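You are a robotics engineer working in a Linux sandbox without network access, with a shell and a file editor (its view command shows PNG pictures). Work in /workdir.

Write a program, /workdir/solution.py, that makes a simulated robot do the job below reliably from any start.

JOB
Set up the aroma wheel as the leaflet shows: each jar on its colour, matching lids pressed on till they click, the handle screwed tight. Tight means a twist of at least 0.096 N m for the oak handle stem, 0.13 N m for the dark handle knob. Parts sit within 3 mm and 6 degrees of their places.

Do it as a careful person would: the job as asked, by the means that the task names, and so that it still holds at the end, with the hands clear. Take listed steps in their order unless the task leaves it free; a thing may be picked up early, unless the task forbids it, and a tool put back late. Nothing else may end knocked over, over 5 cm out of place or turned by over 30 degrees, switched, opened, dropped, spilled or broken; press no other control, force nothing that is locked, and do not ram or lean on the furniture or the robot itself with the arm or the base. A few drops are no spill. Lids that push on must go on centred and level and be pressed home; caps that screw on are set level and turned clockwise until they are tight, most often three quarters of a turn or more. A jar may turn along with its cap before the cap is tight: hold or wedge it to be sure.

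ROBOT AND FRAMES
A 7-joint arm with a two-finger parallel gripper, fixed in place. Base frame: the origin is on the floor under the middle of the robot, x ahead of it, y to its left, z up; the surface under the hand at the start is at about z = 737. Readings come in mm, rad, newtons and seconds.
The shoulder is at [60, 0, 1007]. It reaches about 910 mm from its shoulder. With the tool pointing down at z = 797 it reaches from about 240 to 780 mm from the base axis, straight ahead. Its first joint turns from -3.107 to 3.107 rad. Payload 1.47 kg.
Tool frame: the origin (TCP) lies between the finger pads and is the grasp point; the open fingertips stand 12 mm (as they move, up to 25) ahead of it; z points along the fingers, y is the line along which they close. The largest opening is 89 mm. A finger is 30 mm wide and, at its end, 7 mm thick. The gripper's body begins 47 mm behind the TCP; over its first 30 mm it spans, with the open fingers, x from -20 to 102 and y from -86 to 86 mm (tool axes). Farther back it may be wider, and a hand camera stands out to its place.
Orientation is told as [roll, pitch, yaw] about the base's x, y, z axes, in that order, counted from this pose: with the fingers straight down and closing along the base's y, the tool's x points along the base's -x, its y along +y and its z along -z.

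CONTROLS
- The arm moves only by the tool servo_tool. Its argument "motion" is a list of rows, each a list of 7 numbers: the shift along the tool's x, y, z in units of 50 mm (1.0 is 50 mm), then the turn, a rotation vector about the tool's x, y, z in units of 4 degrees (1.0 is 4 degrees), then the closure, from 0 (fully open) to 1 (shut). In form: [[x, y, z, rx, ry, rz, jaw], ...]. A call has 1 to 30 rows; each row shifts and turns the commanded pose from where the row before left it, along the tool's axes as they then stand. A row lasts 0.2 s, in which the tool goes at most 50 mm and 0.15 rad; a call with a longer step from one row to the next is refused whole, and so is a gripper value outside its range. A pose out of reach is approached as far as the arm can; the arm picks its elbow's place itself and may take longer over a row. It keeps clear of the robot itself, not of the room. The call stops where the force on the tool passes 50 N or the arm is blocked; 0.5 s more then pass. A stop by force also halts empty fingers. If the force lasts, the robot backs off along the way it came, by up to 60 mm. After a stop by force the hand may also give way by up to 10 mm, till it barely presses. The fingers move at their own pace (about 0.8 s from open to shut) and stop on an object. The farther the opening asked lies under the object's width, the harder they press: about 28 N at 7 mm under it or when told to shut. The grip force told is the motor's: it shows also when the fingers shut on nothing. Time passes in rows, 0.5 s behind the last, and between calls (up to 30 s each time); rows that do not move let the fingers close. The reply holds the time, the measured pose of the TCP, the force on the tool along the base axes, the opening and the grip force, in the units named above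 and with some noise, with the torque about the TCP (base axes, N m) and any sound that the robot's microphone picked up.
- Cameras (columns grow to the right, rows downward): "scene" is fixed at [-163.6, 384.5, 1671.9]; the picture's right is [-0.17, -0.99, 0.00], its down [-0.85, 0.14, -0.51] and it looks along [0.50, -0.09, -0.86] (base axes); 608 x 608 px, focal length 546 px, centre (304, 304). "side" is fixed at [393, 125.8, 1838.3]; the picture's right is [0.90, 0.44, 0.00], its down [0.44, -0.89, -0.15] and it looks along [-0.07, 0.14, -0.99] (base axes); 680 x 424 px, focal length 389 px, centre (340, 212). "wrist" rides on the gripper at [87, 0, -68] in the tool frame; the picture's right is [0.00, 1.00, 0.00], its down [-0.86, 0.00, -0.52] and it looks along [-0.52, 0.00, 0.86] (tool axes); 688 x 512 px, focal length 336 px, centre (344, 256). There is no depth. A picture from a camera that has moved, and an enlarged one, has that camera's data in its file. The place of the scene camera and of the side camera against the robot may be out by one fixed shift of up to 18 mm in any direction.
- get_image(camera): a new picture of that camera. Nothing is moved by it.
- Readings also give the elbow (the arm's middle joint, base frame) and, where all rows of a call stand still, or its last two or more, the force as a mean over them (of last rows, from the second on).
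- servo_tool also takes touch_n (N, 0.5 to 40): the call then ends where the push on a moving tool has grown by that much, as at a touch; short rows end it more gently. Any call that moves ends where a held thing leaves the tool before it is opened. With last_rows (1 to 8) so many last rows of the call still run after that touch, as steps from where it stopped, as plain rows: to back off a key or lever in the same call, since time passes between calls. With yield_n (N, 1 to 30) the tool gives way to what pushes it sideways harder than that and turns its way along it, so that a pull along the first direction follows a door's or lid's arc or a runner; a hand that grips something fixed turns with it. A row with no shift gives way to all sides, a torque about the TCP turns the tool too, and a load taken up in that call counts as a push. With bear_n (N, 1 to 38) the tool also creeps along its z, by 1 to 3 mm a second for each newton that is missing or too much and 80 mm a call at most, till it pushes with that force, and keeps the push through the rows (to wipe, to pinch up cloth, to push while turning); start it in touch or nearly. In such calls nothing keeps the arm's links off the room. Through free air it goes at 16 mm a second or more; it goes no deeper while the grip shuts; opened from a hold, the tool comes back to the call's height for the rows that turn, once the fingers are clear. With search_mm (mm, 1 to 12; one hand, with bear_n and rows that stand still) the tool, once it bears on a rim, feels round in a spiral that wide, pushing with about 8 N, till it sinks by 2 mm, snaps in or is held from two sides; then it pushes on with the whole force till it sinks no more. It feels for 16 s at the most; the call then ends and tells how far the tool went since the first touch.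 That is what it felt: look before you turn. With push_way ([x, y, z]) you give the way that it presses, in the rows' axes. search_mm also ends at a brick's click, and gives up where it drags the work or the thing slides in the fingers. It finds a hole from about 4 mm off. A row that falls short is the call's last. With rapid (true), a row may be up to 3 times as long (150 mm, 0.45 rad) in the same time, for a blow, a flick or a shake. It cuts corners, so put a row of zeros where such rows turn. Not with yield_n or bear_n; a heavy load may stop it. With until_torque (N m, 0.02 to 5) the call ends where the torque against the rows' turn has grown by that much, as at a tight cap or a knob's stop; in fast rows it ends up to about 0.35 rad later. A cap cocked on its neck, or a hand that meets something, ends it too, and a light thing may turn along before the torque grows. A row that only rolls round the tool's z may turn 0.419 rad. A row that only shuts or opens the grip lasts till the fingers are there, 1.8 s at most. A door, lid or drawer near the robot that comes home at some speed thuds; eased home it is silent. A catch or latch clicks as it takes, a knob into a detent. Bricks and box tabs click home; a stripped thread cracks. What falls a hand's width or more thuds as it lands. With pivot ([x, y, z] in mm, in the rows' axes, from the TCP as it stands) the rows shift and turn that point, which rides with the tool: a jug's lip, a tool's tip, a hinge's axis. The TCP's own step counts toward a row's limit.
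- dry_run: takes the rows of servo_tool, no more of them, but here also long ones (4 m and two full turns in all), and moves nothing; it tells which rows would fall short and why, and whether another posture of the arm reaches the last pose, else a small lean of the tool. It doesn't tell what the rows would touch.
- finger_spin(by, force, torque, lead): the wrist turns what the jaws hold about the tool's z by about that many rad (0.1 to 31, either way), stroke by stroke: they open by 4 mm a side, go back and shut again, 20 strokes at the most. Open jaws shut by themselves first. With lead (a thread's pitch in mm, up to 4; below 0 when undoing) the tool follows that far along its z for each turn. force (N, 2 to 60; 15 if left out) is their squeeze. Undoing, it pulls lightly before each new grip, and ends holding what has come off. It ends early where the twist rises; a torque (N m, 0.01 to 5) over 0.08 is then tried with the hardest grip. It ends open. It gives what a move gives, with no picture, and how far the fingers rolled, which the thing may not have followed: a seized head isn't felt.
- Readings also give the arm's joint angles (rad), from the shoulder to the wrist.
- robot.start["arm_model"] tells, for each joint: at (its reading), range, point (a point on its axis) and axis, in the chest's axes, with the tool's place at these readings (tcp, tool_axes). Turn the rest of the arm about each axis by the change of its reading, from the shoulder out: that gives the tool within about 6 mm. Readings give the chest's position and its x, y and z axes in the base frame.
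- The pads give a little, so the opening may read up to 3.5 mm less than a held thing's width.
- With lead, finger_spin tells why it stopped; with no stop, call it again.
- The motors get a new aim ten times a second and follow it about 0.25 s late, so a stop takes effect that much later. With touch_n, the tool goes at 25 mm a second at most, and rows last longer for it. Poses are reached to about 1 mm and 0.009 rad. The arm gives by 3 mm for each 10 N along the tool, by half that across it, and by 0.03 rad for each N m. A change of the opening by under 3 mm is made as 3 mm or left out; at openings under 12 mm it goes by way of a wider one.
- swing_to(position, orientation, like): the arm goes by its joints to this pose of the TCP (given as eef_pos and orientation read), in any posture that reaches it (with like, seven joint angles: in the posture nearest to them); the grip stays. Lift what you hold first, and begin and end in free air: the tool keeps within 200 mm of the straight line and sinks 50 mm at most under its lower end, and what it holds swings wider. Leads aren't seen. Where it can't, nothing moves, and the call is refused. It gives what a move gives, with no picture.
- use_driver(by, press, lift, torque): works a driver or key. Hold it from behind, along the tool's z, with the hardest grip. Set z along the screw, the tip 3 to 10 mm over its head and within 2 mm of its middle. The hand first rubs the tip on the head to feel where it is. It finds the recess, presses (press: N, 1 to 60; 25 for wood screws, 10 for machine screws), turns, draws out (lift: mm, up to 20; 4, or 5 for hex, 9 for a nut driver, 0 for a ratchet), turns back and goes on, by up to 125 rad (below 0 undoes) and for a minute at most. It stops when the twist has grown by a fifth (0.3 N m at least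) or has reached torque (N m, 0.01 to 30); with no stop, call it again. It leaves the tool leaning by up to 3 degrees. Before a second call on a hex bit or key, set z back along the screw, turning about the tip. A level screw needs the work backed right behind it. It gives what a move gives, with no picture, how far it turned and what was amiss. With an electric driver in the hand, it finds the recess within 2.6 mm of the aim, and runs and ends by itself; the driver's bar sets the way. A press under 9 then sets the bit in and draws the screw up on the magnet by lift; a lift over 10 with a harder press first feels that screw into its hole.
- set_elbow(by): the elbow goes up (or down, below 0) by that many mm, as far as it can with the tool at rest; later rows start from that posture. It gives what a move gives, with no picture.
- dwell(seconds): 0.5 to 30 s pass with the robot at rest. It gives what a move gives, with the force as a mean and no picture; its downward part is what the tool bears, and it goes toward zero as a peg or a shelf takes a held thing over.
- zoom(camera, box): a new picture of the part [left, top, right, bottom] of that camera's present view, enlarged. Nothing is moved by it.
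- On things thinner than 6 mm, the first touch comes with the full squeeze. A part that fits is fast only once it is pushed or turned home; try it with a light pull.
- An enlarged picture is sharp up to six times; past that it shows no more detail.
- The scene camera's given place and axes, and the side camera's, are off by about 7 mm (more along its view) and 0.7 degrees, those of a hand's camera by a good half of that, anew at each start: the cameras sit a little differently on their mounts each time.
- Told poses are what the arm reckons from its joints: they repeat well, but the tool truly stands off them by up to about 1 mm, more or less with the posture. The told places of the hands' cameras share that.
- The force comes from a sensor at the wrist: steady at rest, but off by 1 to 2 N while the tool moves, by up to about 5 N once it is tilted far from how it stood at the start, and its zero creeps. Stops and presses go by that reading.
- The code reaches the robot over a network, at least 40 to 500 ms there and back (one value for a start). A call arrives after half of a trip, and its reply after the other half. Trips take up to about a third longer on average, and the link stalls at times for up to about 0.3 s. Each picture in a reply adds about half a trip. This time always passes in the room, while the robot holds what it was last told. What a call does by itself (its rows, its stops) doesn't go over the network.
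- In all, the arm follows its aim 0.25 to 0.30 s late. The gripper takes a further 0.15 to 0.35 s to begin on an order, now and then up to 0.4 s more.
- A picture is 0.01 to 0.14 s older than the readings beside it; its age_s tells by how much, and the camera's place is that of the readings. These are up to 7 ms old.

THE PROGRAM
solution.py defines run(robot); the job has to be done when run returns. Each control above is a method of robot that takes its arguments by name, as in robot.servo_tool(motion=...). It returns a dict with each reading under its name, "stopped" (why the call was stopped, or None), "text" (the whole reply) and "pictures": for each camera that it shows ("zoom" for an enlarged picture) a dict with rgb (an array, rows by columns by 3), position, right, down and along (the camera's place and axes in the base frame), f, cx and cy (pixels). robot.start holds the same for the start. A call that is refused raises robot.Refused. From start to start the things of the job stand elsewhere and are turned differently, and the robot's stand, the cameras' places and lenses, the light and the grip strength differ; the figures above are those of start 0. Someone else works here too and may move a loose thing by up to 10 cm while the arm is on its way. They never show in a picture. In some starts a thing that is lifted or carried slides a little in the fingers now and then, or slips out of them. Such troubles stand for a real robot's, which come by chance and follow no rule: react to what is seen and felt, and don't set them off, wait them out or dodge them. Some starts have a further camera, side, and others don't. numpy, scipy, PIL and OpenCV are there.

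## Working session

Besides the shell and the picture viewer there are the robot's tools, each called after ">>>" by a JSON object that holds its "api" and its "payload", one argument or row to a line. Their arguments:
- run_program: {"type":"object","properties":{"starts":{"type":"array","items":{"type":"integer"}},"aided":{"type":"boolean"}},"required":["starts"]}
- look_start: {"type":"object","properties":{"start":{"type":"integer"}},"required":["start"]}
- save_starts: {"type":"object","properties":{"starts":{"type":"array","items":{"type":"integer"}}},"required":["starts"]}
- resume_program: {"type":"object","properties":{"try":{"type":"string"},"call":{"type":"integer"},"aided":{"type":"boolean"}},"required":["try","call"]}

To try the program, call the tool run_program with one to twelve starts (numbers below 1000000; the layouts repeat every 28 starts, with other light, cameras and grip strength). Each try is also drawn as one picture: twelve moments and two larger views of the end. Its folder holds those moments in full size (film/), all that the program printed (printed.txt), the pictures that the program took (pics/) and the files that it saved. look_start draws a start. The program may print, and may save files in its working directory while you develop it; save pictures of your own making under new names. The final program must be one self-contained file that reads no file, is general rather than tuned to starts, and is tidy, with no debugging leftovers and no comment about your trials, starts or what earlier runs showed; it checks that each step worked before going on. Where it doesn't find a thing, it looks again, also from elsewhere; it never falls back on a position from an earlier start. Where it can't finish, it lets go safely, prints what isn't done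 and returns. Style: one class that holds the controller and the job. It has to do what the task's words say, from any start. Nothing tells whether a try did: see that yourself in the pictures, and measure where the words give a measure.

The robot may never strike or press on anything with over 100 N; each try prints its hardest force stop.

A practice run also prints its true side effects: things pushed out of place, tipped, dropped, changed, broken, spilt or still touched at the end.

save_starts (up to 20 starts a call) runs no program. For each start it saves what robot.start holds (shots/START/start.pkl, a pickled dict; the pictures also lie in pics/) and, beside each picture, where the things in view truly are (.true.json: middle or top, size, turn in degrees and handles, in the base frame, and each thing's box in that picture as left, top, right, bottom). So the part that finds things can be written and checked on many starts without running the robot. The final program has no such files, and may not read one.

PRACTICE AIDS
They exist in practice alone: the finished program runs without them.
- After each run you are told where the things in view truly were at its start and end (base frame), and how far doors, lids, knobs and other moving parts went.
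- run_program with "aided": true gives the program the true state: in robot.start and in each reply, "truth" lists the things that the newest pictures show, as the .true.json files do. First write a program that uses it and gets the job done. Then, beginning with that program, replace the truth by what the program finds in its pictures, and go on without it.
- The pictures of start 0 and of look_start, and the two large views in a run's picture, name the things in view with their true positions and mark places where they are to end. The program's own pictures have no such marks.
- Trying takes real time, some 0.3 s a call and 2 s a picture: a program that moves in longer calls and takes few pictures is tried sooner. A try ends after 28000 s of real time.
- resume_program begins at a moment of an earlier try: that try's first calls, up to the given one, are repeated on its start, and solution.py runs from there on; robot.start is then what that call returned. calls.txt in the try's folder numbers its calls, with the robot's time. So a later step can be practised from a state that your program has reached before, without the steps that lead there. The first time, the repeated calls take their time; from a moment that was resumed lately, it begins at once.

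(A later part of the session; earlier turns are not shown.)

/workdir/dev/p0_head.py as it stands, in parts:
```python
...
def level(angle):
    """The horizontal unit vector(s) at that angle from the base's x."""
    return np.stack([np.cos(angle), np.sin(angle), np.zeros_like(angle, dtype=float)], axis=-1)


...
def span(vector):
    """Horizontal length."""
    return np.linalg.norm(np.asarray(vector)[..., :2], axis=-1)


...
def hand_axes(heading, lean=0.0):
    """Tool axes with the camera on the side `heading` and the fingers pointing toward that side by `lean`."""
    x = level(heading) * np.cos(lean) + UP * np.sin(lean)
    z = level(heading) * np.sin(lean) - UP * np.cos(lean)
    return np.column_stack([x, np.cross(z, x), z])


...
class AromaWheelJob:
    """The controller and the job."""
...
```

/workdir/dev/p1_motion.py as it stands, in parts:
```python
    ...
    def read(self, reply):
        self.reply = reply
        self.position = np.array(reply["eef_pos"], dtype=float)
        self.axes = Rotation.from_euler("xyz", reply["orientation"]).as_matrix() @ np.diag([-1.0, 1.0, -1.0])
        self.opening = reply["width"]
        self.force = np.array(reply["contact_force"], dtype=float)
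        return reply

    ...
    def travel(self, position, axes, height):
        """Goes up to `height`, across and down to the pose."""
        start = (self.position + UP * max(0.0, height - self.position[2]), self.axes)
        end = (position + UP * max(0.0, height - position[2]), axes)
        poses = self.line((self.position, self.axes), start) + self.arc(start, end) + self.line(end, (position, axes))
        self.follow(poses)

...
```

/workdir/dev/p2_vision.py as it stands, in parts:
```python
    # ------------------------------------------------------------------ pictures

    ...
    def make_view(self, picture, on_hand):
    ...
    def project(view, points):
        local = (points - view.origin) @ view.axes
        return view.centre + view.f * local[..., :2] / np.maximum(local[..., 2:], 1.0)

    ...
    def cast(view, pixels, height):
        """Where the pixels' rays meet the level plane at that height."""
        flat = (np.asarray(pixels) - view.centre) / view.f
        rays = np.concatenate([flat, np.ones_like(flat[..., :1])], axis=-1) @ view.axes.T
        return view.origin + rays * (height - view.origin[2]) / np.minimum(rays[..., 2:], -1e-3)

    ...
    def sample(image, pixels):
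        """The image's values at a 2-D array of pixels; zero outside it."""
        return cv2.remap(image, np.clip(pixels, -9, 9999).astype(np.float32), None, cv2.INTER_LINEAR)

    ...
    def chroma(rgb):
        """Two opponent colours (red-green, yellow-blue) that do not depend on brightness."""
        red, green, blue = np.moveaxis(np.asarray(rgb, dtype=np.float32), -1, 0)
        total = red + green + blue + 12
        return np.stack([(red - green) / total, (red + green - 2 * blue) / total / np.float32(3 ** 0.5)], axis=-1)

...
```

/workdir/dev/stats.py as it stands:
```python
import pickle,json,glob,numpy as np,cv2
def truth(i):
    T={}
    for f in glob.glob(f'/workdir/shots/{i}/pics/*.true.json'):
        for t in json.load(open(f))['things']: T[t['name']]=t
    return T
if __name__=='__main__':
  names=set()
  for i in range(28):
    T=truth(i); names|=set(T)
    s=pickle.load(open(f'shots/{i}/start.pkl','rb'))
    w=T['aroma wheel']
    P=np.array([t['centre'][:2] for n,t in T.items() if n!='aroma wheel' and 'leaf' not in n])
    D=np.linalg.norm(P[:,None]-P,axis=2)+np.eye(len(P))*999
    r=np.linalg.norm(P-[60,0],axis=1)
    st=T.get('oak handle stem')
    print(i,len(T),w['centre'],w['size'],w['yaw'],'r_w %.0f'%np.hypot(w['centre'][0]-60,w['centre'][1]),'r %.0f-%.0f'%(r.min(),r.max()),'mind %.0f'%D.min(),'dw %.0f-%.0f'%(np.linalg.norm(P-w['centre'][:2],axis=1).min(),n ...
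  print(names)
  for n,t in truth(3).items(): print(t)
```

>>> {"api": "run_program", "payload": {
  "starts": [2,9,12,17,19,22],
  "aided": true
}}

```text
start 2: the program ran to its end; ended at 84 s after 52 calls; force stops 0; side effects: none; picture: runs/006_start2/film.png
truly, at the start (base frame, mm): aroma wheel middle [431.0, 341.0, 757.0], turned 52.0 degrees; lemon aroma jar middle [226.0, 552.0, 764.0], turned 54.0 degrees; apple aroma jar middle [70.0, 461.0, 764.0], turned -62.0 degrees; peach aroma jar middle [239.0, 389.0, 764.0], turned 162.0 degrees; rose aroma jar middle [182.0, 462.0, 764.0], turned 172.0 degrees; cherry aroma jar middle [324.0, 180.0, 764.0], turned -168.0 degrees; plum aroma jar middle [256.0, 490.0, 764.0], turned 99.0 degrees; violet aroma jar middle [209.0, 310.0, 764.0], turned -160.0 degrees; vanilla aroma jar middle [453.0, 544.0, 764.0], turned -3.0 degrees; brass collar middle [724.0, 99.0, 743.0], turned -54.0 degrees; yellow jar lid middle [449.0, 112.0, 747.0], turned 14.0 degrees; green jar lid middle [509.0, 90.0, 747.0], turned -55.0 degrees; orange jar lid middle [642.0, 398.0, 747.0], turned -74.0 degrees; pink jar lid middle [585.0, 223.0, 747.0], turned -170.0 degrees; red jar lid middle [609.0, -63.0, 747.0], turned 20.0 degrees; purple jar lid middle [594.0, 71.0, 747.0], turned 55.0 degrees
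truly, at the end (base frame, mm): aroma wheel middle [431.0, 341.0, 757.0], turned 52.0 degrees; lemon aroma jar middle [226.0, 552.0, 764.0], turned 54.0 degrees; apple aroma jar middle [70.0, 461.0, 764.0], turned -62.0 degrees; peach aroma jar middle [239.0, 389.0, 764.0], turned 162.0 degrees; rose aroma jar middle [182.0, 462.0, 764.0], turned 172.0 degrees; cherry aroma jar middle [324.0, 180.0, 764.0], turned -168.0 degrees; plum aroma jar middle [256.0, 490.0, 764.0], turned 99.0 degrees; violet aroma jar middle [209.0, 310.0, 764.0], turned -160.0 degrees; vanilla aroma jar middle [453.0, 544.0, 764.0], turned -3.0 degrees; brass collar middle [724.0, 99.0, 743.0], turned -54.0 degrees; yellow jar lid middle [449.0, 112.0, 747.0], turned 14.0 degrees; green jar lid middle [509.0, 90.0, 747.0], turned -55.0 degrees; orange jar lid middle [642.0, 398.0, 747.0], turned -74.0 degrees; pink jar lid middle [585.0, 223.0, 747.0], turned -170.0 degrees; red jar lid middle [609.0, -63.0, 747.0], turned 20.0 degrees; purple jar lid middle [594.0, 71.0, 747.0], turned 55.0 degrees
[431.  340.7 740.5] 51.6 [-5.90e-02 -1.05e-01  9.50e+00 -3.00e-03  0.00e+00  1.00e-03] [(385, 0.17), (378, 0.18), (388, 0.23), (391, 0.17)]
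54

start 9: the program ran to its end; ended at 100 s after 52 calls; force stops 0; side effects: none; picture: runs/006_start9/film.png
truly, at the start (base frame, mm): aroma wheel middle [497.0, 326.0, 756.0], turned -44.0 degrees; lemon aroma jar middle [246.0, 500.0, 763.0], turned -33.0 degrees; apple aroma jar middle [248.0, 327.0, 763.0], turned 125.0 degrees; peach aroma jar middle [291.0, 367.0, 763.0], turned 50.0 degrees; rose aroma jar middle [347.0, 403.0, 763.0], turned 26.0 degrees; cherry aroma jar middle [544.0, 513.0, 763.0], turned 17.0 degrees; plum aroma jar middle [98.0, 562.0, 763.0], turned 153.0 degrees; violet aroma jar middle [432.0, 534.0, 763.0], turned 168.0 degrees; vanilla aroma jar middle [495.0, 567.0, 763.0], turned -29.0 degrees; brass collar middle [729.0, 219.0, 742.0], turned 160.0 degrees; yellow jar lid middle [631.0, 45.0, 746.0], turned -93.0 degrees; green jar lid middle [301.0, 291.0, 746.0], turned -89.0 degrees; orange jar lid middle [640.0, -35.0, 746.0], turned 36.0 degrees; pink jar lid middle [760.0, 79.0, 746.0], turned 171.0 degrees; red jar lid middle [851.0, 238.0, 746.0], turned 42.0 degrees; purple jar lid middle [566.0, 73.0, 746.0], turned -104.0 degrees
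truly, at the end (base frame, mm): aroma wheel middle [497.0, 326.0, 756.0], turned -44.0 degrees; lemon aroma jar middle [246.0, 500.0, 763.0], turned -33.0 degrees; apple aroma jar middle [248.0, 327.0, 763.0], turned 125.0 degrees; peach aroma jar middle [291.0, 367.0, 763.0], turned 50.0 degrees; rose aroma jar middle [347.0, 403.0, 763.0], turned 26.0 degrees; cherry aroma jar middle [544.0, 513.0, 763.0], turned 17.0 degrees; plum aroma jar middle [98.0, 562.0, 763.0], turned 153.0 degrees; violet aroma jar middle [432.0, 534.0, 763.0], turned 168.0 degrees; vanilla aroma jar middle [495.0, 567.0, 763.0], turned -29.0 degrees; brass collar middle [729.0, 219.0, 742.0], turned 160.0 degrees; yellow jar lid middle [631.0, 45.0, 746.0], turned -93.0 degrees; green jar lid middle [301.0, 291.0, 746.0], turned -89.0 degrees; orange jar lid middle [640.0, -35.0, 746.0], turned 36.0 degrees; pink jar lid middle [760.0, 79.0, 746.0], turned 171.0 degrees; red jar lid middle [851.0, 238.0, 746.0], turned 42.0 degrees; purple jar lid middle [566.0, 73.0, 746.0], turned -104.0 degrees
[496. 326. 739.] 316.3 [ 2.572e+00 -5.680e-01 -4.111e+00 -3.000e-03 -1.000e-03  1.000e-03] [(394, 0.22), (388, 0.15), (392, 0.22), (398, 0.2)]
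60

start 12: the program ran to its end; ended at 77 s after 52 calls; force stops 0; side effects: none; picture: runs/006_start12/film.png
truly, at the start (base frame, mm): aroma wheel middle [403.0, 346.0, 749.0], turned 126.0 degrees; lemon aroma jar middle [236.0, 489.0, 756.0], turned -106.0 degrees; apple aroma jar middle [204.0, 677.0, 756.0], turned 11.0 degrees; peach aroma jar middle [356.0, 615.0, 756.0], turned 35.0 degrees; rose aroma jar middle [322.0, 743.0, 756.0], turned -73.0 degrees; cherry aroma jar middle [147.0, 553.0, 756.0], turned -51.0 degrees; plum aroma jar middle [441.0, 715.0, 756.0], turned 120.0 degrees; violet aroma jar middle [266.0, 618.0, 756.0], turned 95.0 degrees; vanilla aroma jar middle [46.0, 620.0, 756.0], turned -161.0 degrees; brass collar middle [559.0, 56.0, 735.0], turned -180.0 degrees; yellow jar lid middle [671.0, 179.0, 739.0], turned 91.0 degrees; green jar lid middle [768.0, 95.0, 739.0], turned -85.0 degrees; orange jar lid middle [491.0, 187.0, 739.0], turned -45.0 degrees; pink jar lid middle [799.0, 271.0, 739.0], turned 64.0 degrees; red jar lid middle [608.0, 9.0, 739.0], turned -130.0 degrees; purple jar lid middle [548.0, 223.0, 739.0], turned 150.0 degrees
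truly, at the end (base frame, mm): aroma wheel middle [403.0, 346.0, 749.0], turned 126.0 degrees; lemon aroma jar middle [236.0, 489.0, 756.0], turned -106.0 degrees; apple aroma jar middle [204.0, 677.0, 756.0], turned 11.0 degrees; peach aroma jar middle [356.0, 615.0, 756.0], turned 35.0 degrees; rose aroma jar middle [322.0, 743.0, 756.0], turned -73.0 degrees; cherry aroma jar middle [147.0, 553.0, 756.0], turned -51.0 degrees; plum aroma jar middle [441.0, 715.0, 756.0], turned 120.0 degrees; violet aroma jar middle [266.0, 618.0, 756.0], turned 95.0 degrees; vanilla aroma jar middle [46.0, 620.0, 756.0], turned -161.0 degrees; brass collar middle [559.0, 56.0, 735.0], turned -180.0 degrees; yellow jar lid middle [671.0, 179.0, 739.0], turned 91.0 degrees; green jar lid middle [768.0, 95.0, 739.0], turned -85.0 degrees; orange jar lid middle [491.0, 187.0, 739.0], turned -45.0 degrees; pink jar lid middle [799.0, 271.0, 739.0], turned 64.0 degrees; red jar lid middle [608.0, 9.0, 739.0], turned -130.0 degrees; purple jar lid middle [548.0, 223.0, 739.0], turned 150.0 degrees
[402.2 345.9 731.5] 125.0 [ 1.074 -4.194 -2.304 -0.005 -0.006  0.01 ] [(398, 0.22), (388, 0.2), (396, 0.18), (397, 0.21)]
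53

start 17: the program ran to its end; ended at 80 s after 52 calls; force stops 0; side effects: none; picture: runs/006_start17/film.png
truly, at the start (base frame, mm): aroma wheel middle [466.0, 411.0, 754.0], turned -51.0 degrees; lemon aroma jar middle [311.0, 791.0, 760.0], turned 146.0 degrees; apple aroma jar middle [140.0, 699.0, 760.0], turned 170.0 degrees; peach aroma jar middle [335.0, 605.0, 760.0], turned 169.0 degrees; rose aroma jar middle [303.0, 499.0, 760.0], turned -94.0 degrees; cherry aroma jar middle [413.0, 667.0, 760.0], turned 169.0 degrees; plum aroma jar middle [243.0, 571.0, 760.0], turned 162.0 degrees; violet aroma jar middle [372.0, 540.0, 760.0], turned -4.0 degrees; vanilla aroma jar middle [221.0, 470.0, 760.0], turned 161.0 degrees; brass collar middle [758.0, 316.0, 740.0], turned 31.0 degrees; yellow jar lid middle [705.0, 415.0, 743.0], turned -169.0 degrees; green jar lid middle [461.0, 198.0, 743.0], turned 78.0 degrees; orange jar lid middle [698.0, -1.0, 743.0], turned 118.0 degrees; pink jar lid middle [663.0, 115.0, 743.0], turned 66.0 degrees; red jar lid middle [698.0, 293.0, 743.0], turned 150.0 degrees; purple jar lid middle [587.0, 278.0, 743.0], turned 12.0 degrees
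truly, at the end (base frame, mm): aroma wheel middle [466.0, 411.0, 754.0], turned -51.0 degrees; lemon aroma jar middle [311.0, 791.0, 760.0], turned 146.0 degrees; apple aroma jar middle [140.0, 699.0, 760.0], turned 170.0 degrees; peach aroma jar middle [335.0, 605.0, 760.0], turned 169.0 degrees; rose aroma jar middle [303.0, 499.0, 760.0], turned -94.0 degrees; cherry aroma jar middle [413.0, 667.0, 760.0], turned 169.0 degrees; plum aroma jar middle [243.0, 571.0, 760.0], turned 162.0 degrees; violet aroma jar middle [372.0, 540.0, 760.0], turned -4.0 degrees; vanilla aroma jar middle [221.0, 470.0, 760.0], turned 161.0 degrees; brass collar middle [758.0, 316.0, 740.0], turned 31.0 degrees; yellow jar lid middle [705.0, 415.0, 743.0], turned -169.0 degrees; green jar lid middle [461.0, 198.0, 743.0], turned 78.0 degrees; orange jar lid middle [698.0, -1.0, 743.0], turned 118.0 degrees; pink jar lid middle [663.0, 115.0, 743.0], turned 66.0 degrees; red jar lid middle [698.0, 293.0, 743.0], turned 150.0 degrees; purple jar lid middle [587.0, 278.0, 743.0], turned 12.0 degrees
[465.2 411.2 736.9] 309.1 [5.170e-01 2.322e+00 3.646e+00 9.000e-03 1.000e-03 3.000e-03] [(394, 0.22), (383, 0.21), (391, 0.17), (389, 0.2)]
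53

start 19: the program ran to its end; ended at 77 s after 52 calls; force stops 0; side effects: none; picture: runs/006_start19/film.png
truly, at the start (base frame, mm): aroma wheel middle [397.0, 360.0, 755.0], turned -47.0 degrees; lemon aroma jar middle [432.0, 578.0, 762.0], turned -76.0 degrees; apple aroma jar middle [165.0, 505.0, 762.0], turned -11.0 degrees; peach aroma jar middle [252.0, 726.0, 762.0], turned 73.0 degrees; rose aroma jar middle [531.0, 493.0, 762.0], turned -85.0 degrees; cherry aroma jar middle [205.0, 420.0, 762.0], turned -42.0 degrees; plum aroma jar middle [221.0, 672.0, 762.0], turned -68.0 degrees; violet aroma jar middle [144.0, 448.0, 762.0], turned -47.0 degrees; vanilla aroma jar middle [19.0, 581.0, 762.0], turned 109.0 degrees; brass collar middle [561.0, 219.0, 741.0], turned 171.0 degrees; yellow jar lid middle [719.0, 305.0, 745.0], turned 33.0 degrees; green jar lid middle [689.0, 58.0, 745.0], turned -27.0 degrees; orange jar lid middle [484.0, 134.0, 745.0], turned -38.0 degrees; pink jar lid middle [528.0, 84.0, 745.0], turned 78.0 degrees; red jar lid middle [568.0, 32.0, 745.0], turned 18.0 degrees; purple jar lid middle [665.0, 409.0, 745.0], turned -7.0 degrees
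truly, at the end (base frame, mm): aroma wheel middle [397.0, 360.0, 755.0], turned -47.0 degrees; lemon aroma jar middle [432.0, 578.0, 762.0], turned -76.0 degrees; apple aroma jar middle [165.0, 505.0, 762.0], turned -11.0 degrees; peach aroma jar middle [252.0, 726.0, 762.0], turned 73.0 degrees; rose aroma jar middle [531.0, 493.0, 762.0], turned -85.0 degrees; cherry aroma jar middle [205.0, 420.0, 762.0], turned -42.0 degrees; plum aroma jar middle [221.0, 672.0, 762.0], turned -68.0 degrees; violet aroma jar middle [144.0, 448.0, 762.0], turned -47.0 degrees; vanilla aroma jar middle [19.0, 581.0, 762.0], turned 109.0 degrees; brass collar middle [561.0, 219.0, 741.0], turned 171.0 degrees; yellow jar lid middle [719.0, 305.0, 745.0], turned 33.0 degrees; green jar lid middle [689.0, 58.0, 745.0], turned -27.0 degrees; orange jar lid middle [484.0, 134.0, 745.0], turned -38.0 degrees; pink jar lid middle [528.0, 84.0, 745.0], turned 78.0 degrees; red jar lid middle [568.0, 32.0, 745.0], turned 18.0 degrees; purple jar lid middle [665.0, 409.0, 745.0], turned -7.0 degrees
[396.8 359.9 738.7] 312.3 [ 1.300e-02  7.910e-01 -4.511e+00 -0.000e+00  4.000e-03  1.000e-03] [(398, 0.15), (387, 0.18), (398, 0.19), (398, 0.17)]
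50

start 22: the program ran to its end; ended at 89 s after 52 calls; force stops 0; side effects: none; picture: runs/006_start22/film.png
truly, at the start (base frame, mm): aroma wheel middle [399.0, 421.0, 752.0], turned -37.0 degrees; lemon aroma jar middle [25.0, 563.0, 759.0], turned -153.0 degrees; apple aroma jar middle [162.0, 562.0, 759.0], turned 116.0 degrees; peach aroma jar middle [179.0, 380.0, 759.0], turned 55.0 degrees; rose aroma jar middle [289.0, 625.0, 759.0], turned 130.0 degrees; cherry aroma jar middle [185.0, 777.0, 759.0], turned -148.0 degrees; plum aroma jar middle [230.0, 314.0, 759.0], turned 16.0 degrees; violet aroma jar middle [235.0, 588.0, 759.0], turned 54.0 degrees; vanilla aroma jar middle [185.0, 495.0, 759.0], turned -13.0 degrees; brass collar middle [657.0, 366.0, 738.0], turned -60.0 degrees; yellow jar lid middle [539.0, 332.0, 742.0], turned 27.0 degrees; green jar lid middle [664.0, 79.0, 742.0], turned -100.0 degrees; orange jar lid middle [599.0, 246.0, 742.0], turned -49.0 degrees; pink jar lid middle [728.0, 423.0, 742.0], turned 102.0 degrees; red jar lid middle [406.0, 196.0, 742.0], turned 24.0 degrees; purple jar lid middle [649.0, 471.0, 742.0], turned -89.0 degrees
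truly, at the end (base frame, mm): aroma wheel middle [399.0, 421.0, 752.0], turned -37.0 degrees; lemon aroma jar middle [25.0, 563.0, 759.0], turned -153.0 degrees; apple aroma jar middle [162.0, 562.0, 759.0], turned 116.0 degrees; peach aroma jar middle [179.0, 380.0, 759.0], turned 55.0 degrees; rose aroma jar middle [289.0, 625.0, 759.0], turned 130.0 degrees; cherry aroma jar middle [185.0, 777.0, 759.0], turned -148.0 degrees; plum aroma jar middle [230.0, 314.0, 759.0], turned 16.0 degrees; violet aroma jar middle [235.0, 588.0, 759.0], turned 54.0 degrees; vanilla aroma jar middle [185.0, 495.0, 759.0], turned -13.0 degrees; brass collar middle [657.0, 366.0, 738.0], turned -60.0 degrees; yellow jar lid middle [539.0, 332.0, 742.0], turned 27.0 degrees; green jar lid middle [664.0, 79.0, 742.0], turned -100.0 degrees; orange jar lid middle [599.0, 246.0, 742.0], turned -49.0 degrees; pink jar lid middle [728.0, 423.0, 742.0], turned 102.0 degrees; red jar lid middle [406.0, 196.0, 742.0], turned 24.0 degrees; purple jar lid middle [649.0, 471.0, 742.0], turned -89.0 degrees
[398.7 421.  735. ] 323.1 [-3.987e+00 -1.334e+00  7.031e+00 -5.000e-03 -8.000e-03  1.000e-03] [(395, 0.18), (380, 0.17), (392, 0.19), (389, 0.19)]
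53
```

```bash
cd /workdir; cat runs/*_start2/test.txt
```

```text
[ 0.2  1.4 -0.5] [0.    0.    0.001] [1.306, 0.567, -0.674, 1.719, 0.41, 1.0, -0.262]
[-0.   1.5  0. ] [0.    0.    0.001] [1.307, 0.565, -0.675, 1.721, 0.41, 1.0, -0.262]
[ 0.6  0.4 -0.2] [0.    0.    0.001] [1.306, 0.565, -0.675, 1.723, 0.41, 0.998, -0.264]
[-0.4 -0.5  0.1] [0.    0.    0.001] [1.307, 0.56, -0.675, 1.728, 0.408, 0.997, -0.264]
down [ 0.5 -0.3 -1. ] [0.    0.    0.001] None
down [0.1 0.4 0.2] [0.    0.    0.001] None
[ 0.6 -0.2 -0.1] [ 0.003  0.002 -0.004] [1.265, 0.182, -0.398, 2.164, 0.101, 0.813, -1.934]
[ 0.6 -0.2  0.3] [ 0.003  0.002 -0.004] [1.265, 0.18, -0.398, 2.164, 0.101, 0.813, -1.934]
[-1.   0.3  0.2] [-0.005  0.     0.005] [1.269, 0.182, -0.396, 2.161, 0.091, 0.819, -1.93]
[ 0.6 -0.1 -0.6] [ 0.003  0.003 -0.005] [1.264, 0.182, -0.396, 2.164, 0.101, 0.812, -1.934]
down [ 1.2 -0.  -0.5] [-0.005  0.    -0.006] None
down [ 0.3 -0.5 -0.4] [0.001 0.003 0.005] None
[-0.1  0.  -0.1] [-0.003 -0.002  0.001] [1.347, 0.506, -0.813, 1.864, 0.442, 0.96, 0.593]
[-0.1  0.   0.2] [-0.001 -0.005  0.001] [1.349, 0.506, -0.815, 1.866, 0.442, 0.958, 0.593]
[-0.   0.   0.2] [0.005 0.006 0.001] [1.339, 0.506, -0.808, 1.859, 0.449, 0.967, 0.585]
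[-0.4 -0.5 -0.3] [-0.002 -0.007 -0.001] [1.351, 0.504, -0.815, 1.869, 0.44, 0.953, 0.595]
down [-0.2  0.5 -0.5] [0.003 0.004 0.001] None
down [ 0.4 -0.4  0.8] [ 0.007 -0.003  0.001] None
```

```bash
cd /workdir; cat > dev/t2.py <<'E'

def run(robot):
    j=AromaWheelJob(robot);f=open('test.txt','w')
    P,R=np.array([400,350,950.]),hand_axes(1.6)
    j.travel(P,R,950)
    C=[P.copy(),R.copy()]
    def rep(tag): print(tag,'meas-cmd',np.round(j.position-C[0],1),np.round(Rotation.from_matrix(j.axes@C[1].T).as_rotvec()*1000),'pos',np.round(j.position-P,1),file=f)
    def step(d,n=1,still=0,**kw):
        d=np.array(d,float);rows=[np.r_[C[1].T@d/50/n,0,0,0,0].tolist()]*n+[[0]*7]*still
        j.read(robot.servo_tool(motion=rows,**kw));C[0]=C[0]+d;rep(str(d.tolist())+str(n))
    rep('start');step([0,0,0]);j.read(robot.dwell(seconds=3));rep('dwell')
    for i in range(5): step([.3,0,0])
    for i in range(5): step([-.3,0,0])
    for d in (1,1,-1,-1): step([0,d,0])
    for d in (-10,-10,10,-10): step([0,0,d],3,3)
    step([0,0,0],1,10)
    for d in (30,-30): step([d,0,0],3,6)
    print(robot.set_elbow(by=60)['text'],file=f)
E
cat dev/p0_head.py dev/p1_motion.py dev/p2_vision.py dev/t2.py > solution.py
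cat > dev/data.py <<'E'
import sys,pickle,glob,json;sys.path[:0]=['/workdir','/workdir/dev']
from solution import *
from stats import truth
def load(d):
    D=pickle.load(open(d+'/log.pkl','rb'));i=int(d.split('start')[1])
    j=AromaWheelJob(SimpleNamespace(start=pickle.load(open(f'/workdir/shots/{i%28}/start.pkl','rb'))))
    j.camera_error=D['err'];j.hub=D['hub'];j.wheel_yaw=D['yaw'];j.table=j.hub[2]
    def view(k):
        e=D['log'][k];j.position,j.axes,j.opening=e['p'],e['R'],e['w'];return j.make_view(e['pic'],e['hand'])
    return j,view,D,i
E
cat > /tmp/a.py <<'E'
import sys;sys.path.insert(0,'dev')
from data import *
out=[]
for d in sorted(glob.glob('runs/006_*')):
    j,view,D,i=load(d);v=view(-2)
    c=j.chroma(v.rgb);w=np.median(c[100:300,150:550].reshape(-1,2),axis=0)
    dd=c-w;vis=np.clip(128+np.stack([-dd[...,1]*1500,-dd[...,0]*1500+dd[...,1]*750,dd[...,0]*1500+dd[...,1]*750],-1),0,255)
    out.append(np.vstack([(v.rgb[...,::-1]*(.6+.9*v.clear[...,None]))[:430],vis[:430]]));print(i,w)
cv2.imwrite('dev/m.jpg',np.vstack([np.hstack(out[:3]),np.hstack(out[3:])]))
E
python3 /tmp/a.py
```

```text
12 [0.0162916  0.11287562]
17 [0.03996394 0.12044816]
19 [0.03104476 0.1257627 ]
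2 [0.02799794 0.1170817 ]
22 [0.02631156 0.11315382]
9 [0.03670636 0.12349658][ WARN:0@0.479] global loadsave.cpp:1063 imwrite_ Unsupported depth image for selected encoder is fallbacked to CV_8U.
```

>>> {"api": "run_program", "payload": {
  "starts": [2],
  "aided": true
}}

```text
start 2: the program ran to its end; ended at 38 s after 25 calls; force stops 0; side effects: none; picture: runs/007_start2/film.png
truly, at the start (base frame, mm): aroma wheel middle [431.0, 341.0, 757.0], turned 52.0 degrees; lemon aroma jar middle [226.0, 552.0, 764.0], turned 54.0 degrees; apple aroma jar middle [70.0, 461.0, 764.0], turned -62.0 degrees; peach aroma jar middle [239.0, 389.0, 764.0], turned 162.0 degrees; rose aroma jar middle [182.0, 462.0, 764.0], turned 172.0 degrees; cherry aroma jar middle [324.0, 180.0, 764.0], turned -168.0 degrees; plum aroma jar middle [256.0, 490.0, 764.0], turned 99.0 degrees; violet aroma jar middle [209.0, 310.0, 764.0], turned -160.0 degrees; vanilla aroma jar middle [453.0, 544.0, 764.0], turned -3.0 degrees; brass collar middle [724.0, 99.0, 743.0], turned -54.0 degrees; yellow jar lid middle [449.0, 112.0, 747.0], turned 14.0 degrees; green jar lid middle [509.0, 90.0, 747.0], turned -55.0 degrees; orange jar lid middle [642.0, 398.0, 747.0], turned -74.0 degrees; pink jar lid middle [585.0, 223.0, 747.0], turned -170.0 degrees; red jar lid middle [609.0, -63.0, 747.0], turned 20.0 degrees; purple jar lid middle [594.0, 71.0, 747.0], turned 55.0 degrees
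truly, at the end (base frame, mm): aroma wheel middle [431.0, 341.0, 757.0], turned 52.0 degrees; lemon aroma jar middle [226.0, 552.0, 764.0], turned 54.0 degrees; apple aroma jar middle [70.0, 461.0, 764.0], turned -62.0 degrees; peach aroma jar middle [239.0, 389.0, 764.0], turned 162.0 degrees; rose aroma jar middle [182.0, 462.0, 764.0], turned 172.0 degrees; cherry aroma jar middle [324.0, 180.0, 764.0], turned -168.0 degrees; plum aroma jar middle [256.0, 490.0, 764.0], turned 99.0 degrees; violet aroma jar middle [209.0, 310.0, 764.0], turned -160.0 degrees; vanilla aroma jar middle [453.0, 544.0, 764.0], turned -3.0 degrees; brass collar middle [724.0, 99.0, 743.0], turned -54.0 degrees; yellow jar lid middle [449.0, 112.0, 747.0], turned 14.0 degrees; green jar lid middle [509.0, 90.0, 747.0], turned -55.0 degrees; orange jar lid middle [642.0, 398.0, 747.0], turned -74.0 degrees; pink jar lid middle [585.0, 223.0, 747.0], turned -170.0 degrees; red jar lid middle [609.0, -63.0, 747.0], turned 20.0 degrees; purple jar lid middle [594.0, 71.0, 747.0], turned 55.0 degrees
```

```bash
cd /workdir; cat runs/007_start2/test.txt
```

```text
start meas-cmd [ 0.6 -0.7 -0.1] [-2.  3.  1.] pos [ 0.6 -0.7 -0.1]
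[0.0, 0.0, 0.0]1 meas-cmd [ 0.4 -0.3  0.2] [-2.  3.  1.] pos [ 0.4 -0.3  0.2]
dwell meas-cmd [ 0.4 -0.3  0.2] [-2.  3.  1.] pos [ 0.4 -0.3  0.2]
[0.3, 0.0, 0.0]1 meas-cmd [ 0.1 -0.4  0.2] [-2.  3.  1.] pos [ 0.4 -0.4  0.2]
[0.3, 0.0, 0.0]1 meas-cmd [ 0.7 -0.3  0.2] [-2.  3.  1.] pos [ 1.3 -0.3  0.2]
[0.3, 0.0, 0.0]1 meas-cmd [ 0.3 -0.2  0.3] [-2.  3.  1.] pos [ 1.2 -0.2  0.3]
[0.3, 0.0, 0.0]1 meas-cmd [-0.  -0.2  0.3] [-2.  3.  1.] pos [ 1.2 -0.2  0.3]
[0.3, 0.0, 0.0]1 meas-cmd [-0.3 -0.2  0.3] [-2.  3.  1.] pos [ 1.2 -0.2  0.3]
[-0.3, 0.0, 0.0]1 meas-cmd [-0.  -0.2  0.3] [-2.  3.  1.] pos [ 1.2 -0.2  0.3]
[-0.3, 0.0, 0.0]1 meas-cmd [ 0.3 -0.2  0.3] [-2.  3.  1.] pos [ 1.2 -0.2  0.3]
[-0.3, 0.0, 0.0]1 meas-cmd [ 0.6 -0.2  0.3] [-2.  3.  1.] pos [ 1.2 -0.2  0.3]
[-0.3, 0.0, 0.0]1 meas-cmd [ 0.9 -0.2  0.3] [-2.  3.  1.] pos [ 1.2 -0.2  0.3]
[-0.3, 0.0, 0.0]1 meas-cmd [ 0.1 -0.2  0.4] [-2.  3.  1.] pos [ 0.1 -0.2  0.4]
[0.0, 1.0, 0.0]1 meas-cmd [-0.2 -0.5  0.2] [-2.  3.  1.] pos [-0.2  0.5  0.2]
[0.0, 1.0, 0.0]1 meas-cmd [ 0.5 -0.1  0.3] [-2.  3.  1.] pos [0.5 1.9 0.3]
[0.0, -1.0, 0.0]1 meas-cmd [-0.1 -0.6  0.2] [-2.  3.  1.] pos [-0.1  0.4  0.2]
[0.0, -1.0, 0.0]1 meas-cmd [ 0.2 -0.5  0.4] [-2.  3.  1.] pos [ 0.2 -0.5  0.4]
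[0.0, 0.0, -10.0]3 meas-cmd [ 0.3 -0.6 -0.1] [-2.  3.  1.] pos [  0.3  -0.6 -10.1]
[0.0, 0.0, -10.0]3 meas-cmd [ 0.6 -0.2  0.2] [-2.  3.  1.] pos [  0.6  -0.2 -19.8]
[0.0, 0.0, 10.0]3 meas-cmd [ 0.6 -0.4 -0.2] [-2.  3.  1.] pos [  0.6  -0.4 -10.2]
[0.0, 0.0, -10.0]3 meas-cmd [-0.1 -0.7  0.3] [-2.  3.  1.] pos [ -0.1  -0.7 -19.7]
[0.0, 0.0, 0.0]1 meas-cmd [ 0.  -0.7  0.3] [-2.  3.  1.] pos [  0.   -0.7 -19.7]
[30.0, 0.0, 0.0]3 meas-cmd [ 0.2 -0.4  0.2] [-2.  3.  1.] pos [ 30.2  -0.4 -19.8]
[-30.0, 0.0, 0.0]3 meas-cmd [ 0.7  0.  -0.3] [-2.  3.  1.] pos [  0.7   0.  -20.3]
clock: 37.8
eef_pos: [400.7, 350.0, 929.7]
orientation: [-0.003, -0.002, -1.541]
contact_force: [0.0, -0.1, 0.0]
torque: [0.01, 0.01, 0.0]
width: 88.7
finger_force: 0.0
joint angles: [1.052, 0.105, -0.262, 2.028, 0.033, 1.016, -0.827]
elbow: [112.0, 64.0, 1293.1]
out of reach, approached as far as the arm can: row 1
chest position: [-0.0, -0.0, 1006.9]
chest axes: [[1.0, 0.0, 0.0], [0.0, 1.0, 0.0], [0.0, 0.0, 1.0]]
```

View /workdir/dev/m.jpg

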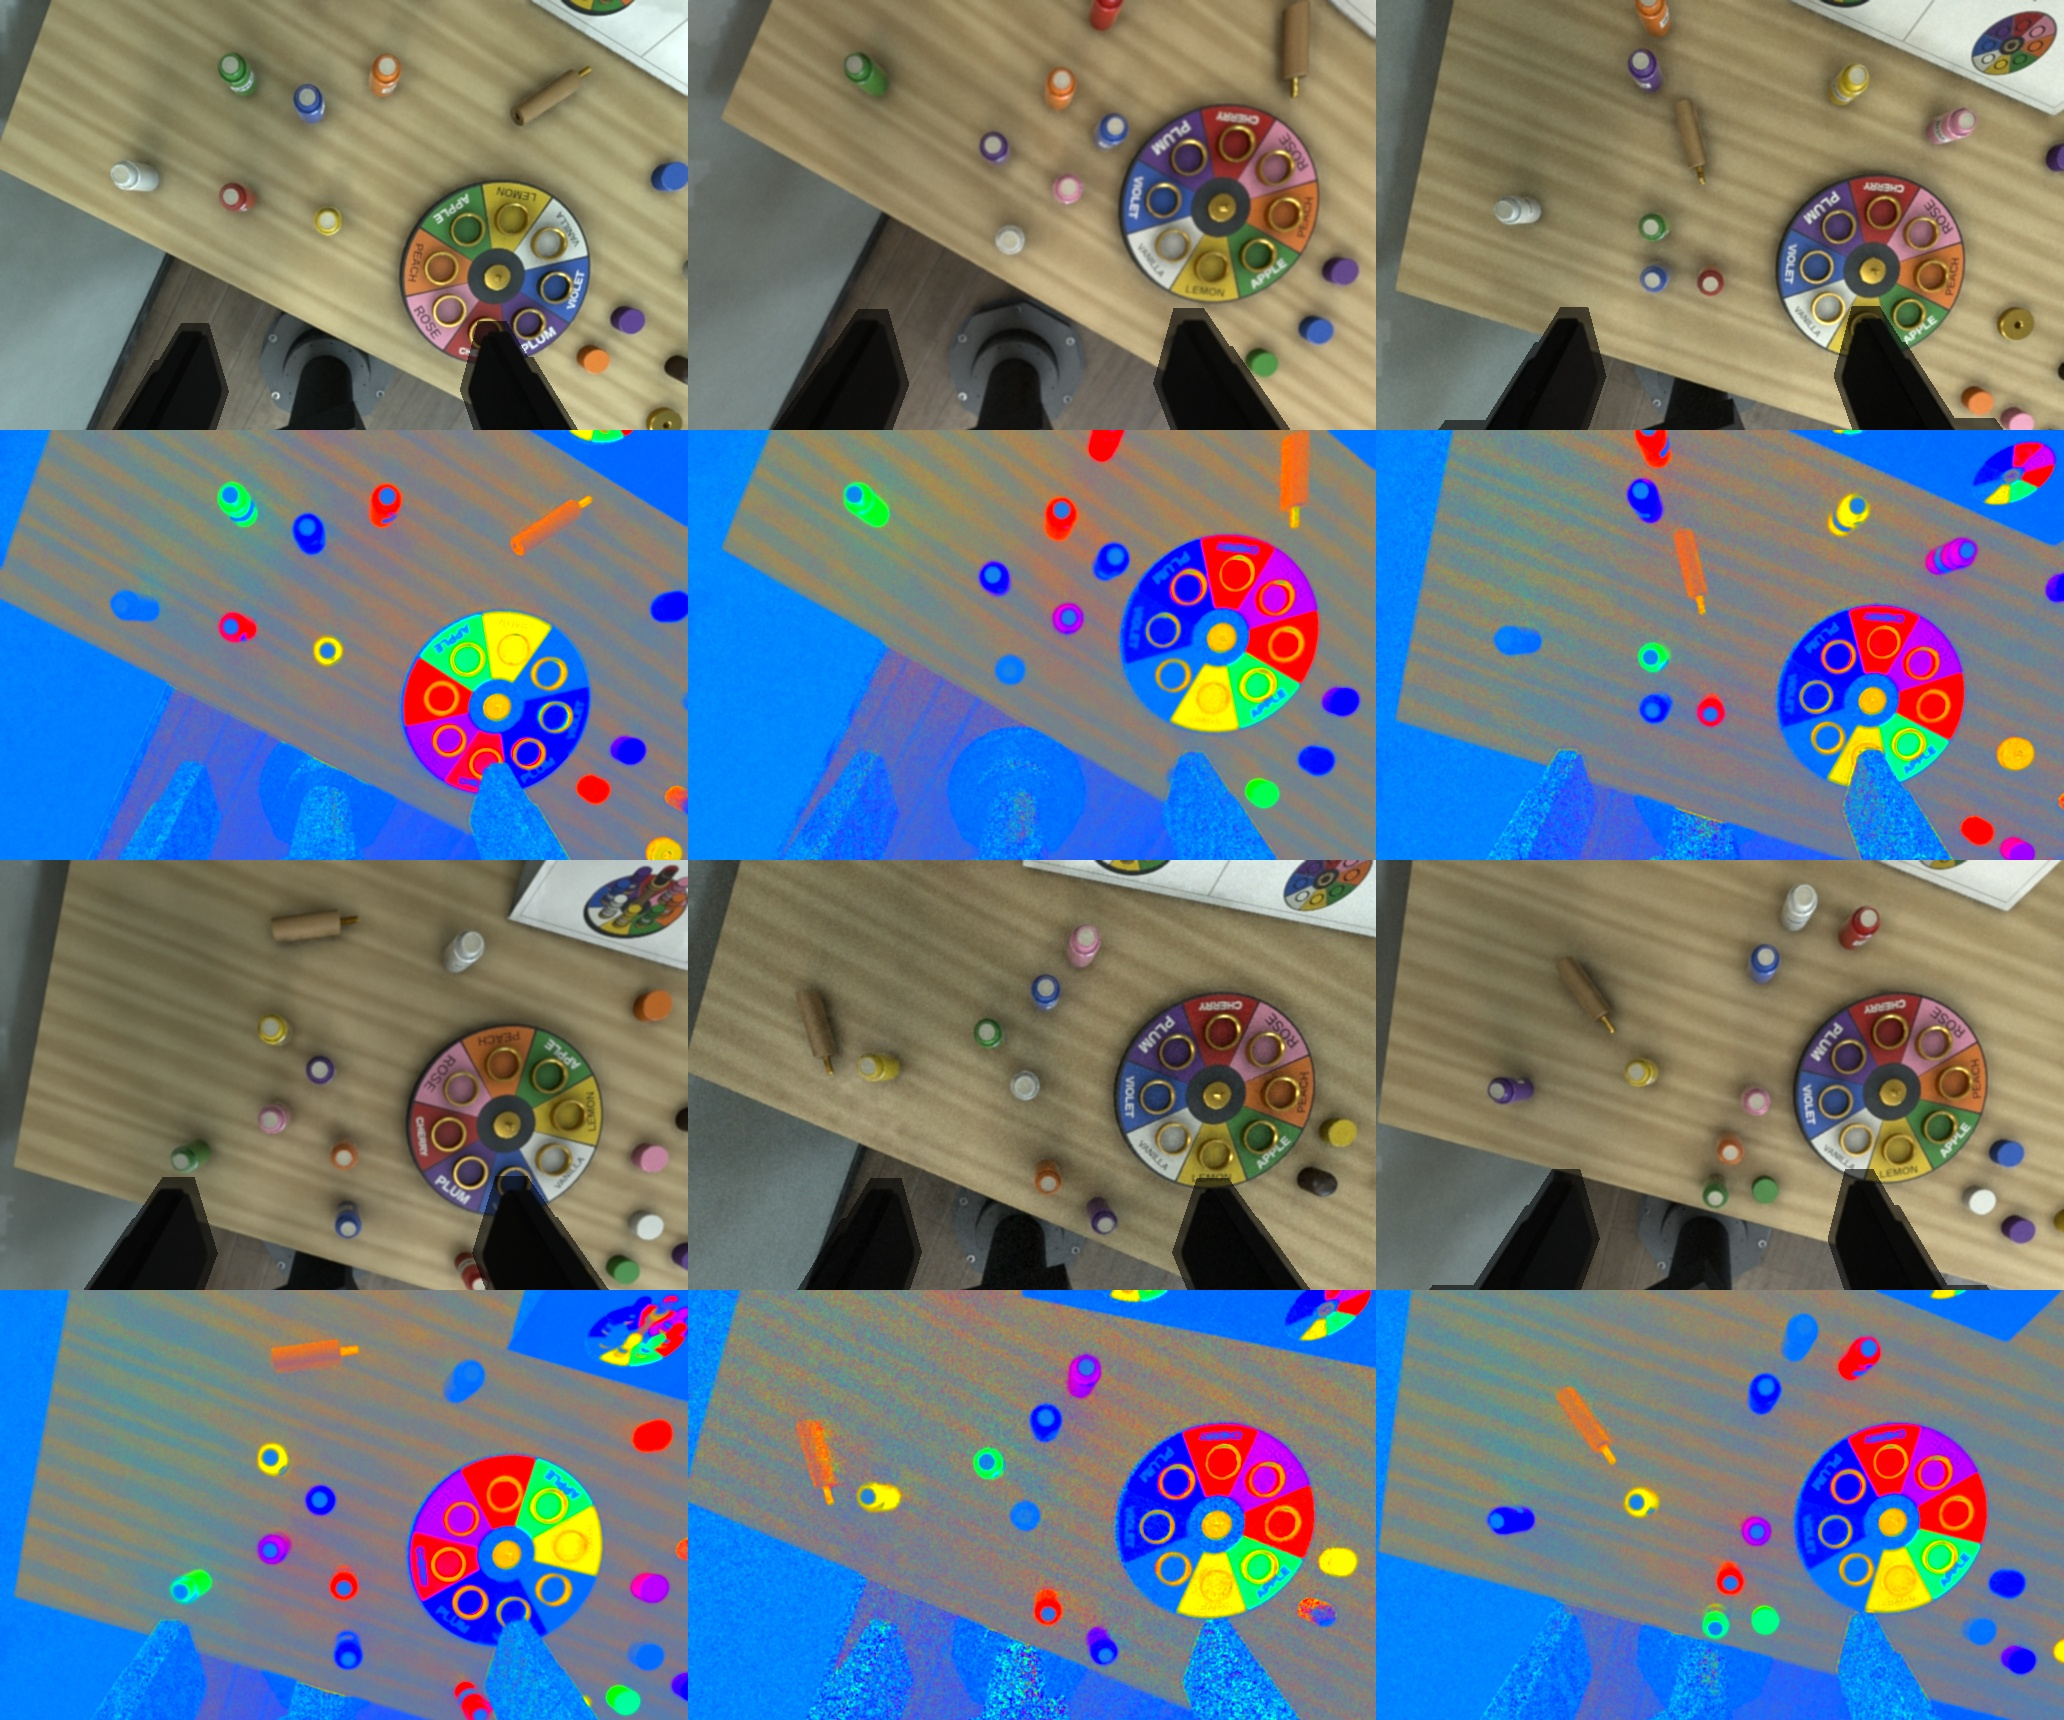

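```bash
cd /workdir; cat > /tmp/a.py <<'E'
import sys;sys.path.insert(0,'dev')
from data import *
import collections
S=collections.defaultdict(list);WOOD=np.array([140,128,92.],'f4')
hand={12:((551,95),None),17:((1296-688,40),None),19:((1690-1376,130),None),2:((306,66),None),22:((817-688,162),(1317-688,320)),9:((1585-1376,128),None)}
for d in sorted(glob.glob('runs/006_*')):
  j,view,D,i=load(d);T=truth(i)
  for k in range(-5,0):
    v=view(k);c=j.chroma(v.rgb);w=np.array([.03,.12])
    for tol in(.05,.03,.03): m=np.linalg.norm(c-w,axis=2)<tol;w=np.median(c[m],axis=0)
    m=m.astype('f4');bl=lambda a:cv2.blur(cv2.blur(a,(121,121)),(121,121))
    loc=(bl(v.rgb*m[...,None])+.01*np.median(v.rgb[m>0],axis=0))/(bl(m)[...,None]+.01)
    b=v.rgb/loc*WOOD;F=np.dstack([j.chroma(b),b.sum(2)/WOOD.sum()])
    for n,t in T.items():
        if 'wheel' in n: continue
        r,z=(11.5,47) if 'aroma jar' in n else (12,t['size'][2])
        px=j.project(v,np.r_[t['centre'][:2],j.table+z]+level(np.arange(12)*.52)*r)[None]
        if j.sample(v.clear,px).all():
            S[n].append(np.median(j.sample(F,px)[0],axis=0))
            if 'aroma' in n: S['pad'].append(j.sample(F,j.project(v,np.r_[t['centre'][:2],j.table+50][None,None]))[0,0])
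    if k==-2:
        for n,p in zip(('oak','knob'),hand[i]):
            if p: S[n].append(np.median(F[p[1]-7:p[1]+8,p[0]-7:p[0]+8].reshape(-1,3),axis=0))
for n,a in S.items(): print('%-18s'%n,*[np.round(np.percentile(a,q,axis=0),2) for q in (50,0,100)])
E
python3 /tmp/a.py
cat > /tmp/b.py <<'E'
import sys;sys.path.insert(0,'dev')
from data import *
s=pickle.load(open('shots/1/start.pkl','rb'));j=AromaWheelJob(SimpleNamespace(start=s))
a,b=[j.make_view(s['pictures'][n],False) for n in('side','scene')]
def tri(p,q):
    d=j.cast(a,p,0)-a.origin;e=j.cast(b,q,0)-b.origin;t=np.linalg.lstsq(np.c_[d,-e],b.origin-a.origin)[0];return (a.origin+d*t[0]+b.origin+e*t[1])/2
A,B,C=tri((422,63),(437,168)),tri((556,178),(583,274)),tri((474,249),(499,410));print(A,B,C,np.linalg.norm(A-B),span(B-C),(B-C)[2],j.cast(b,(374,298),742),j.cast(b,(499,410),742))
E
python3 /tmp/b.py
```

```text
brass collar       [0.07 0.31 0.64] [0.05 0.25 0.52] [0.09 0.33 1.38]
yellow jar lid     [0.05 0.39 1.03] [0.04 0.35 0.97] [0.06 0.42 1.09]
green jar lid      [-0.2   0.16  0.65] [-0.24  0.13  0.59] [-0.17  0.18  0.77]
orange jar lid     [0.22 0.33 0.9 ] [0.19 0.28 0.85] [0.24 0.37 0.97]
pink jar lid       [0.12 0.03 1.21] [0.11 0.03 1.17] [0.13 0.04 1.31]
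red jar lid        [0.37 0.24 0.63] [0.28 0.18 0.52] [0.49 0.31 0.75]
purple jar lid     [ 0.09 -0.19  0.67] [ 0.07 -0.22  0.6 ] [ 0.1  -0.15  0.73]
lemon aroma jar    [0.04 0.3  0.95] [0.03 0.19 0.87] [0.05 0.35 1.07]
pad                [-0.    0.05  1.35] [-0.01  0.03  1.13] [0.01 0.07 1.54]
peach aroma jar    [0.16 0.24 0.91] [0.05 0.13 0.74] [0.21 0.31 1.04]
rose aroma jar     [0.1  0.05 1.14] [0.08 0.04 0.87] [0.12 0.06 1.27]
cherry aroma jar   [0.23 0.18 0.71] [0.09 0.13 0.51] [0.31 0.24 0.91]
violet aroma jar   [-0.05 -0.19  0.8 ] [-0.07 -0.27  0.65] [-0.01 -0.04  0.93]
apple aroma jar    [-0.13  0.14  0.69] [-0.16  0.1   0.57] [-0.07  0.16  0.83]
vanilla aroma jar  [-0.01  0.03  1.29] [-0.01  0.02  1.11] [-0.    0.05  1.39]
oak                [0.07 0.18 0.8 ] [0.06 0.15 0.62] [0.08 0.19 1.03]
plum aroma jar     [ 0.06 -0.08  0.7 ] [ 0.05 -0.14  0.55] [ 0.07 -0.05  0.78]
knob               [0.05 0.11 0.26] [0.05 0.11 0.26] [0.05 0.11 0.26]
[617.40085908 914.93005113 838.36763081] [948.85127383 523.28087405 856.39189945] [822.20236356 408.52378257 542.0254448 ] 513.393932184242 170.90680652004121 314.36645465180015 [543.09288329 531.55261947 742.        ] [823.80715862 243.03146577 742.        ]
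```

```bash
cd /workdir; sed -i 's/e=j.cast(b,q,0)/e=j.cast(b,np.array(q)*608\/680,0)/; s/(374,298)/(374*.894,298*.894)/; s/j.cast(b,(499,410),742)/j.cast(b,(499*.894,410*.894),742)/' /tmp/b.py; python3 /tmp/b.py
```

```text
[ 542.54447375  739.83369376 1003.05302001] [ 823.47688176  428.82037255 1006.8114225 ] [715.90960047 335.01795972 751.10993617] 419.12579188631685 142.72215195462763 255.7014863284778 [437.30733597 627.91533215 742.        ] [715.42108674 343.63083029 742.        ]
```

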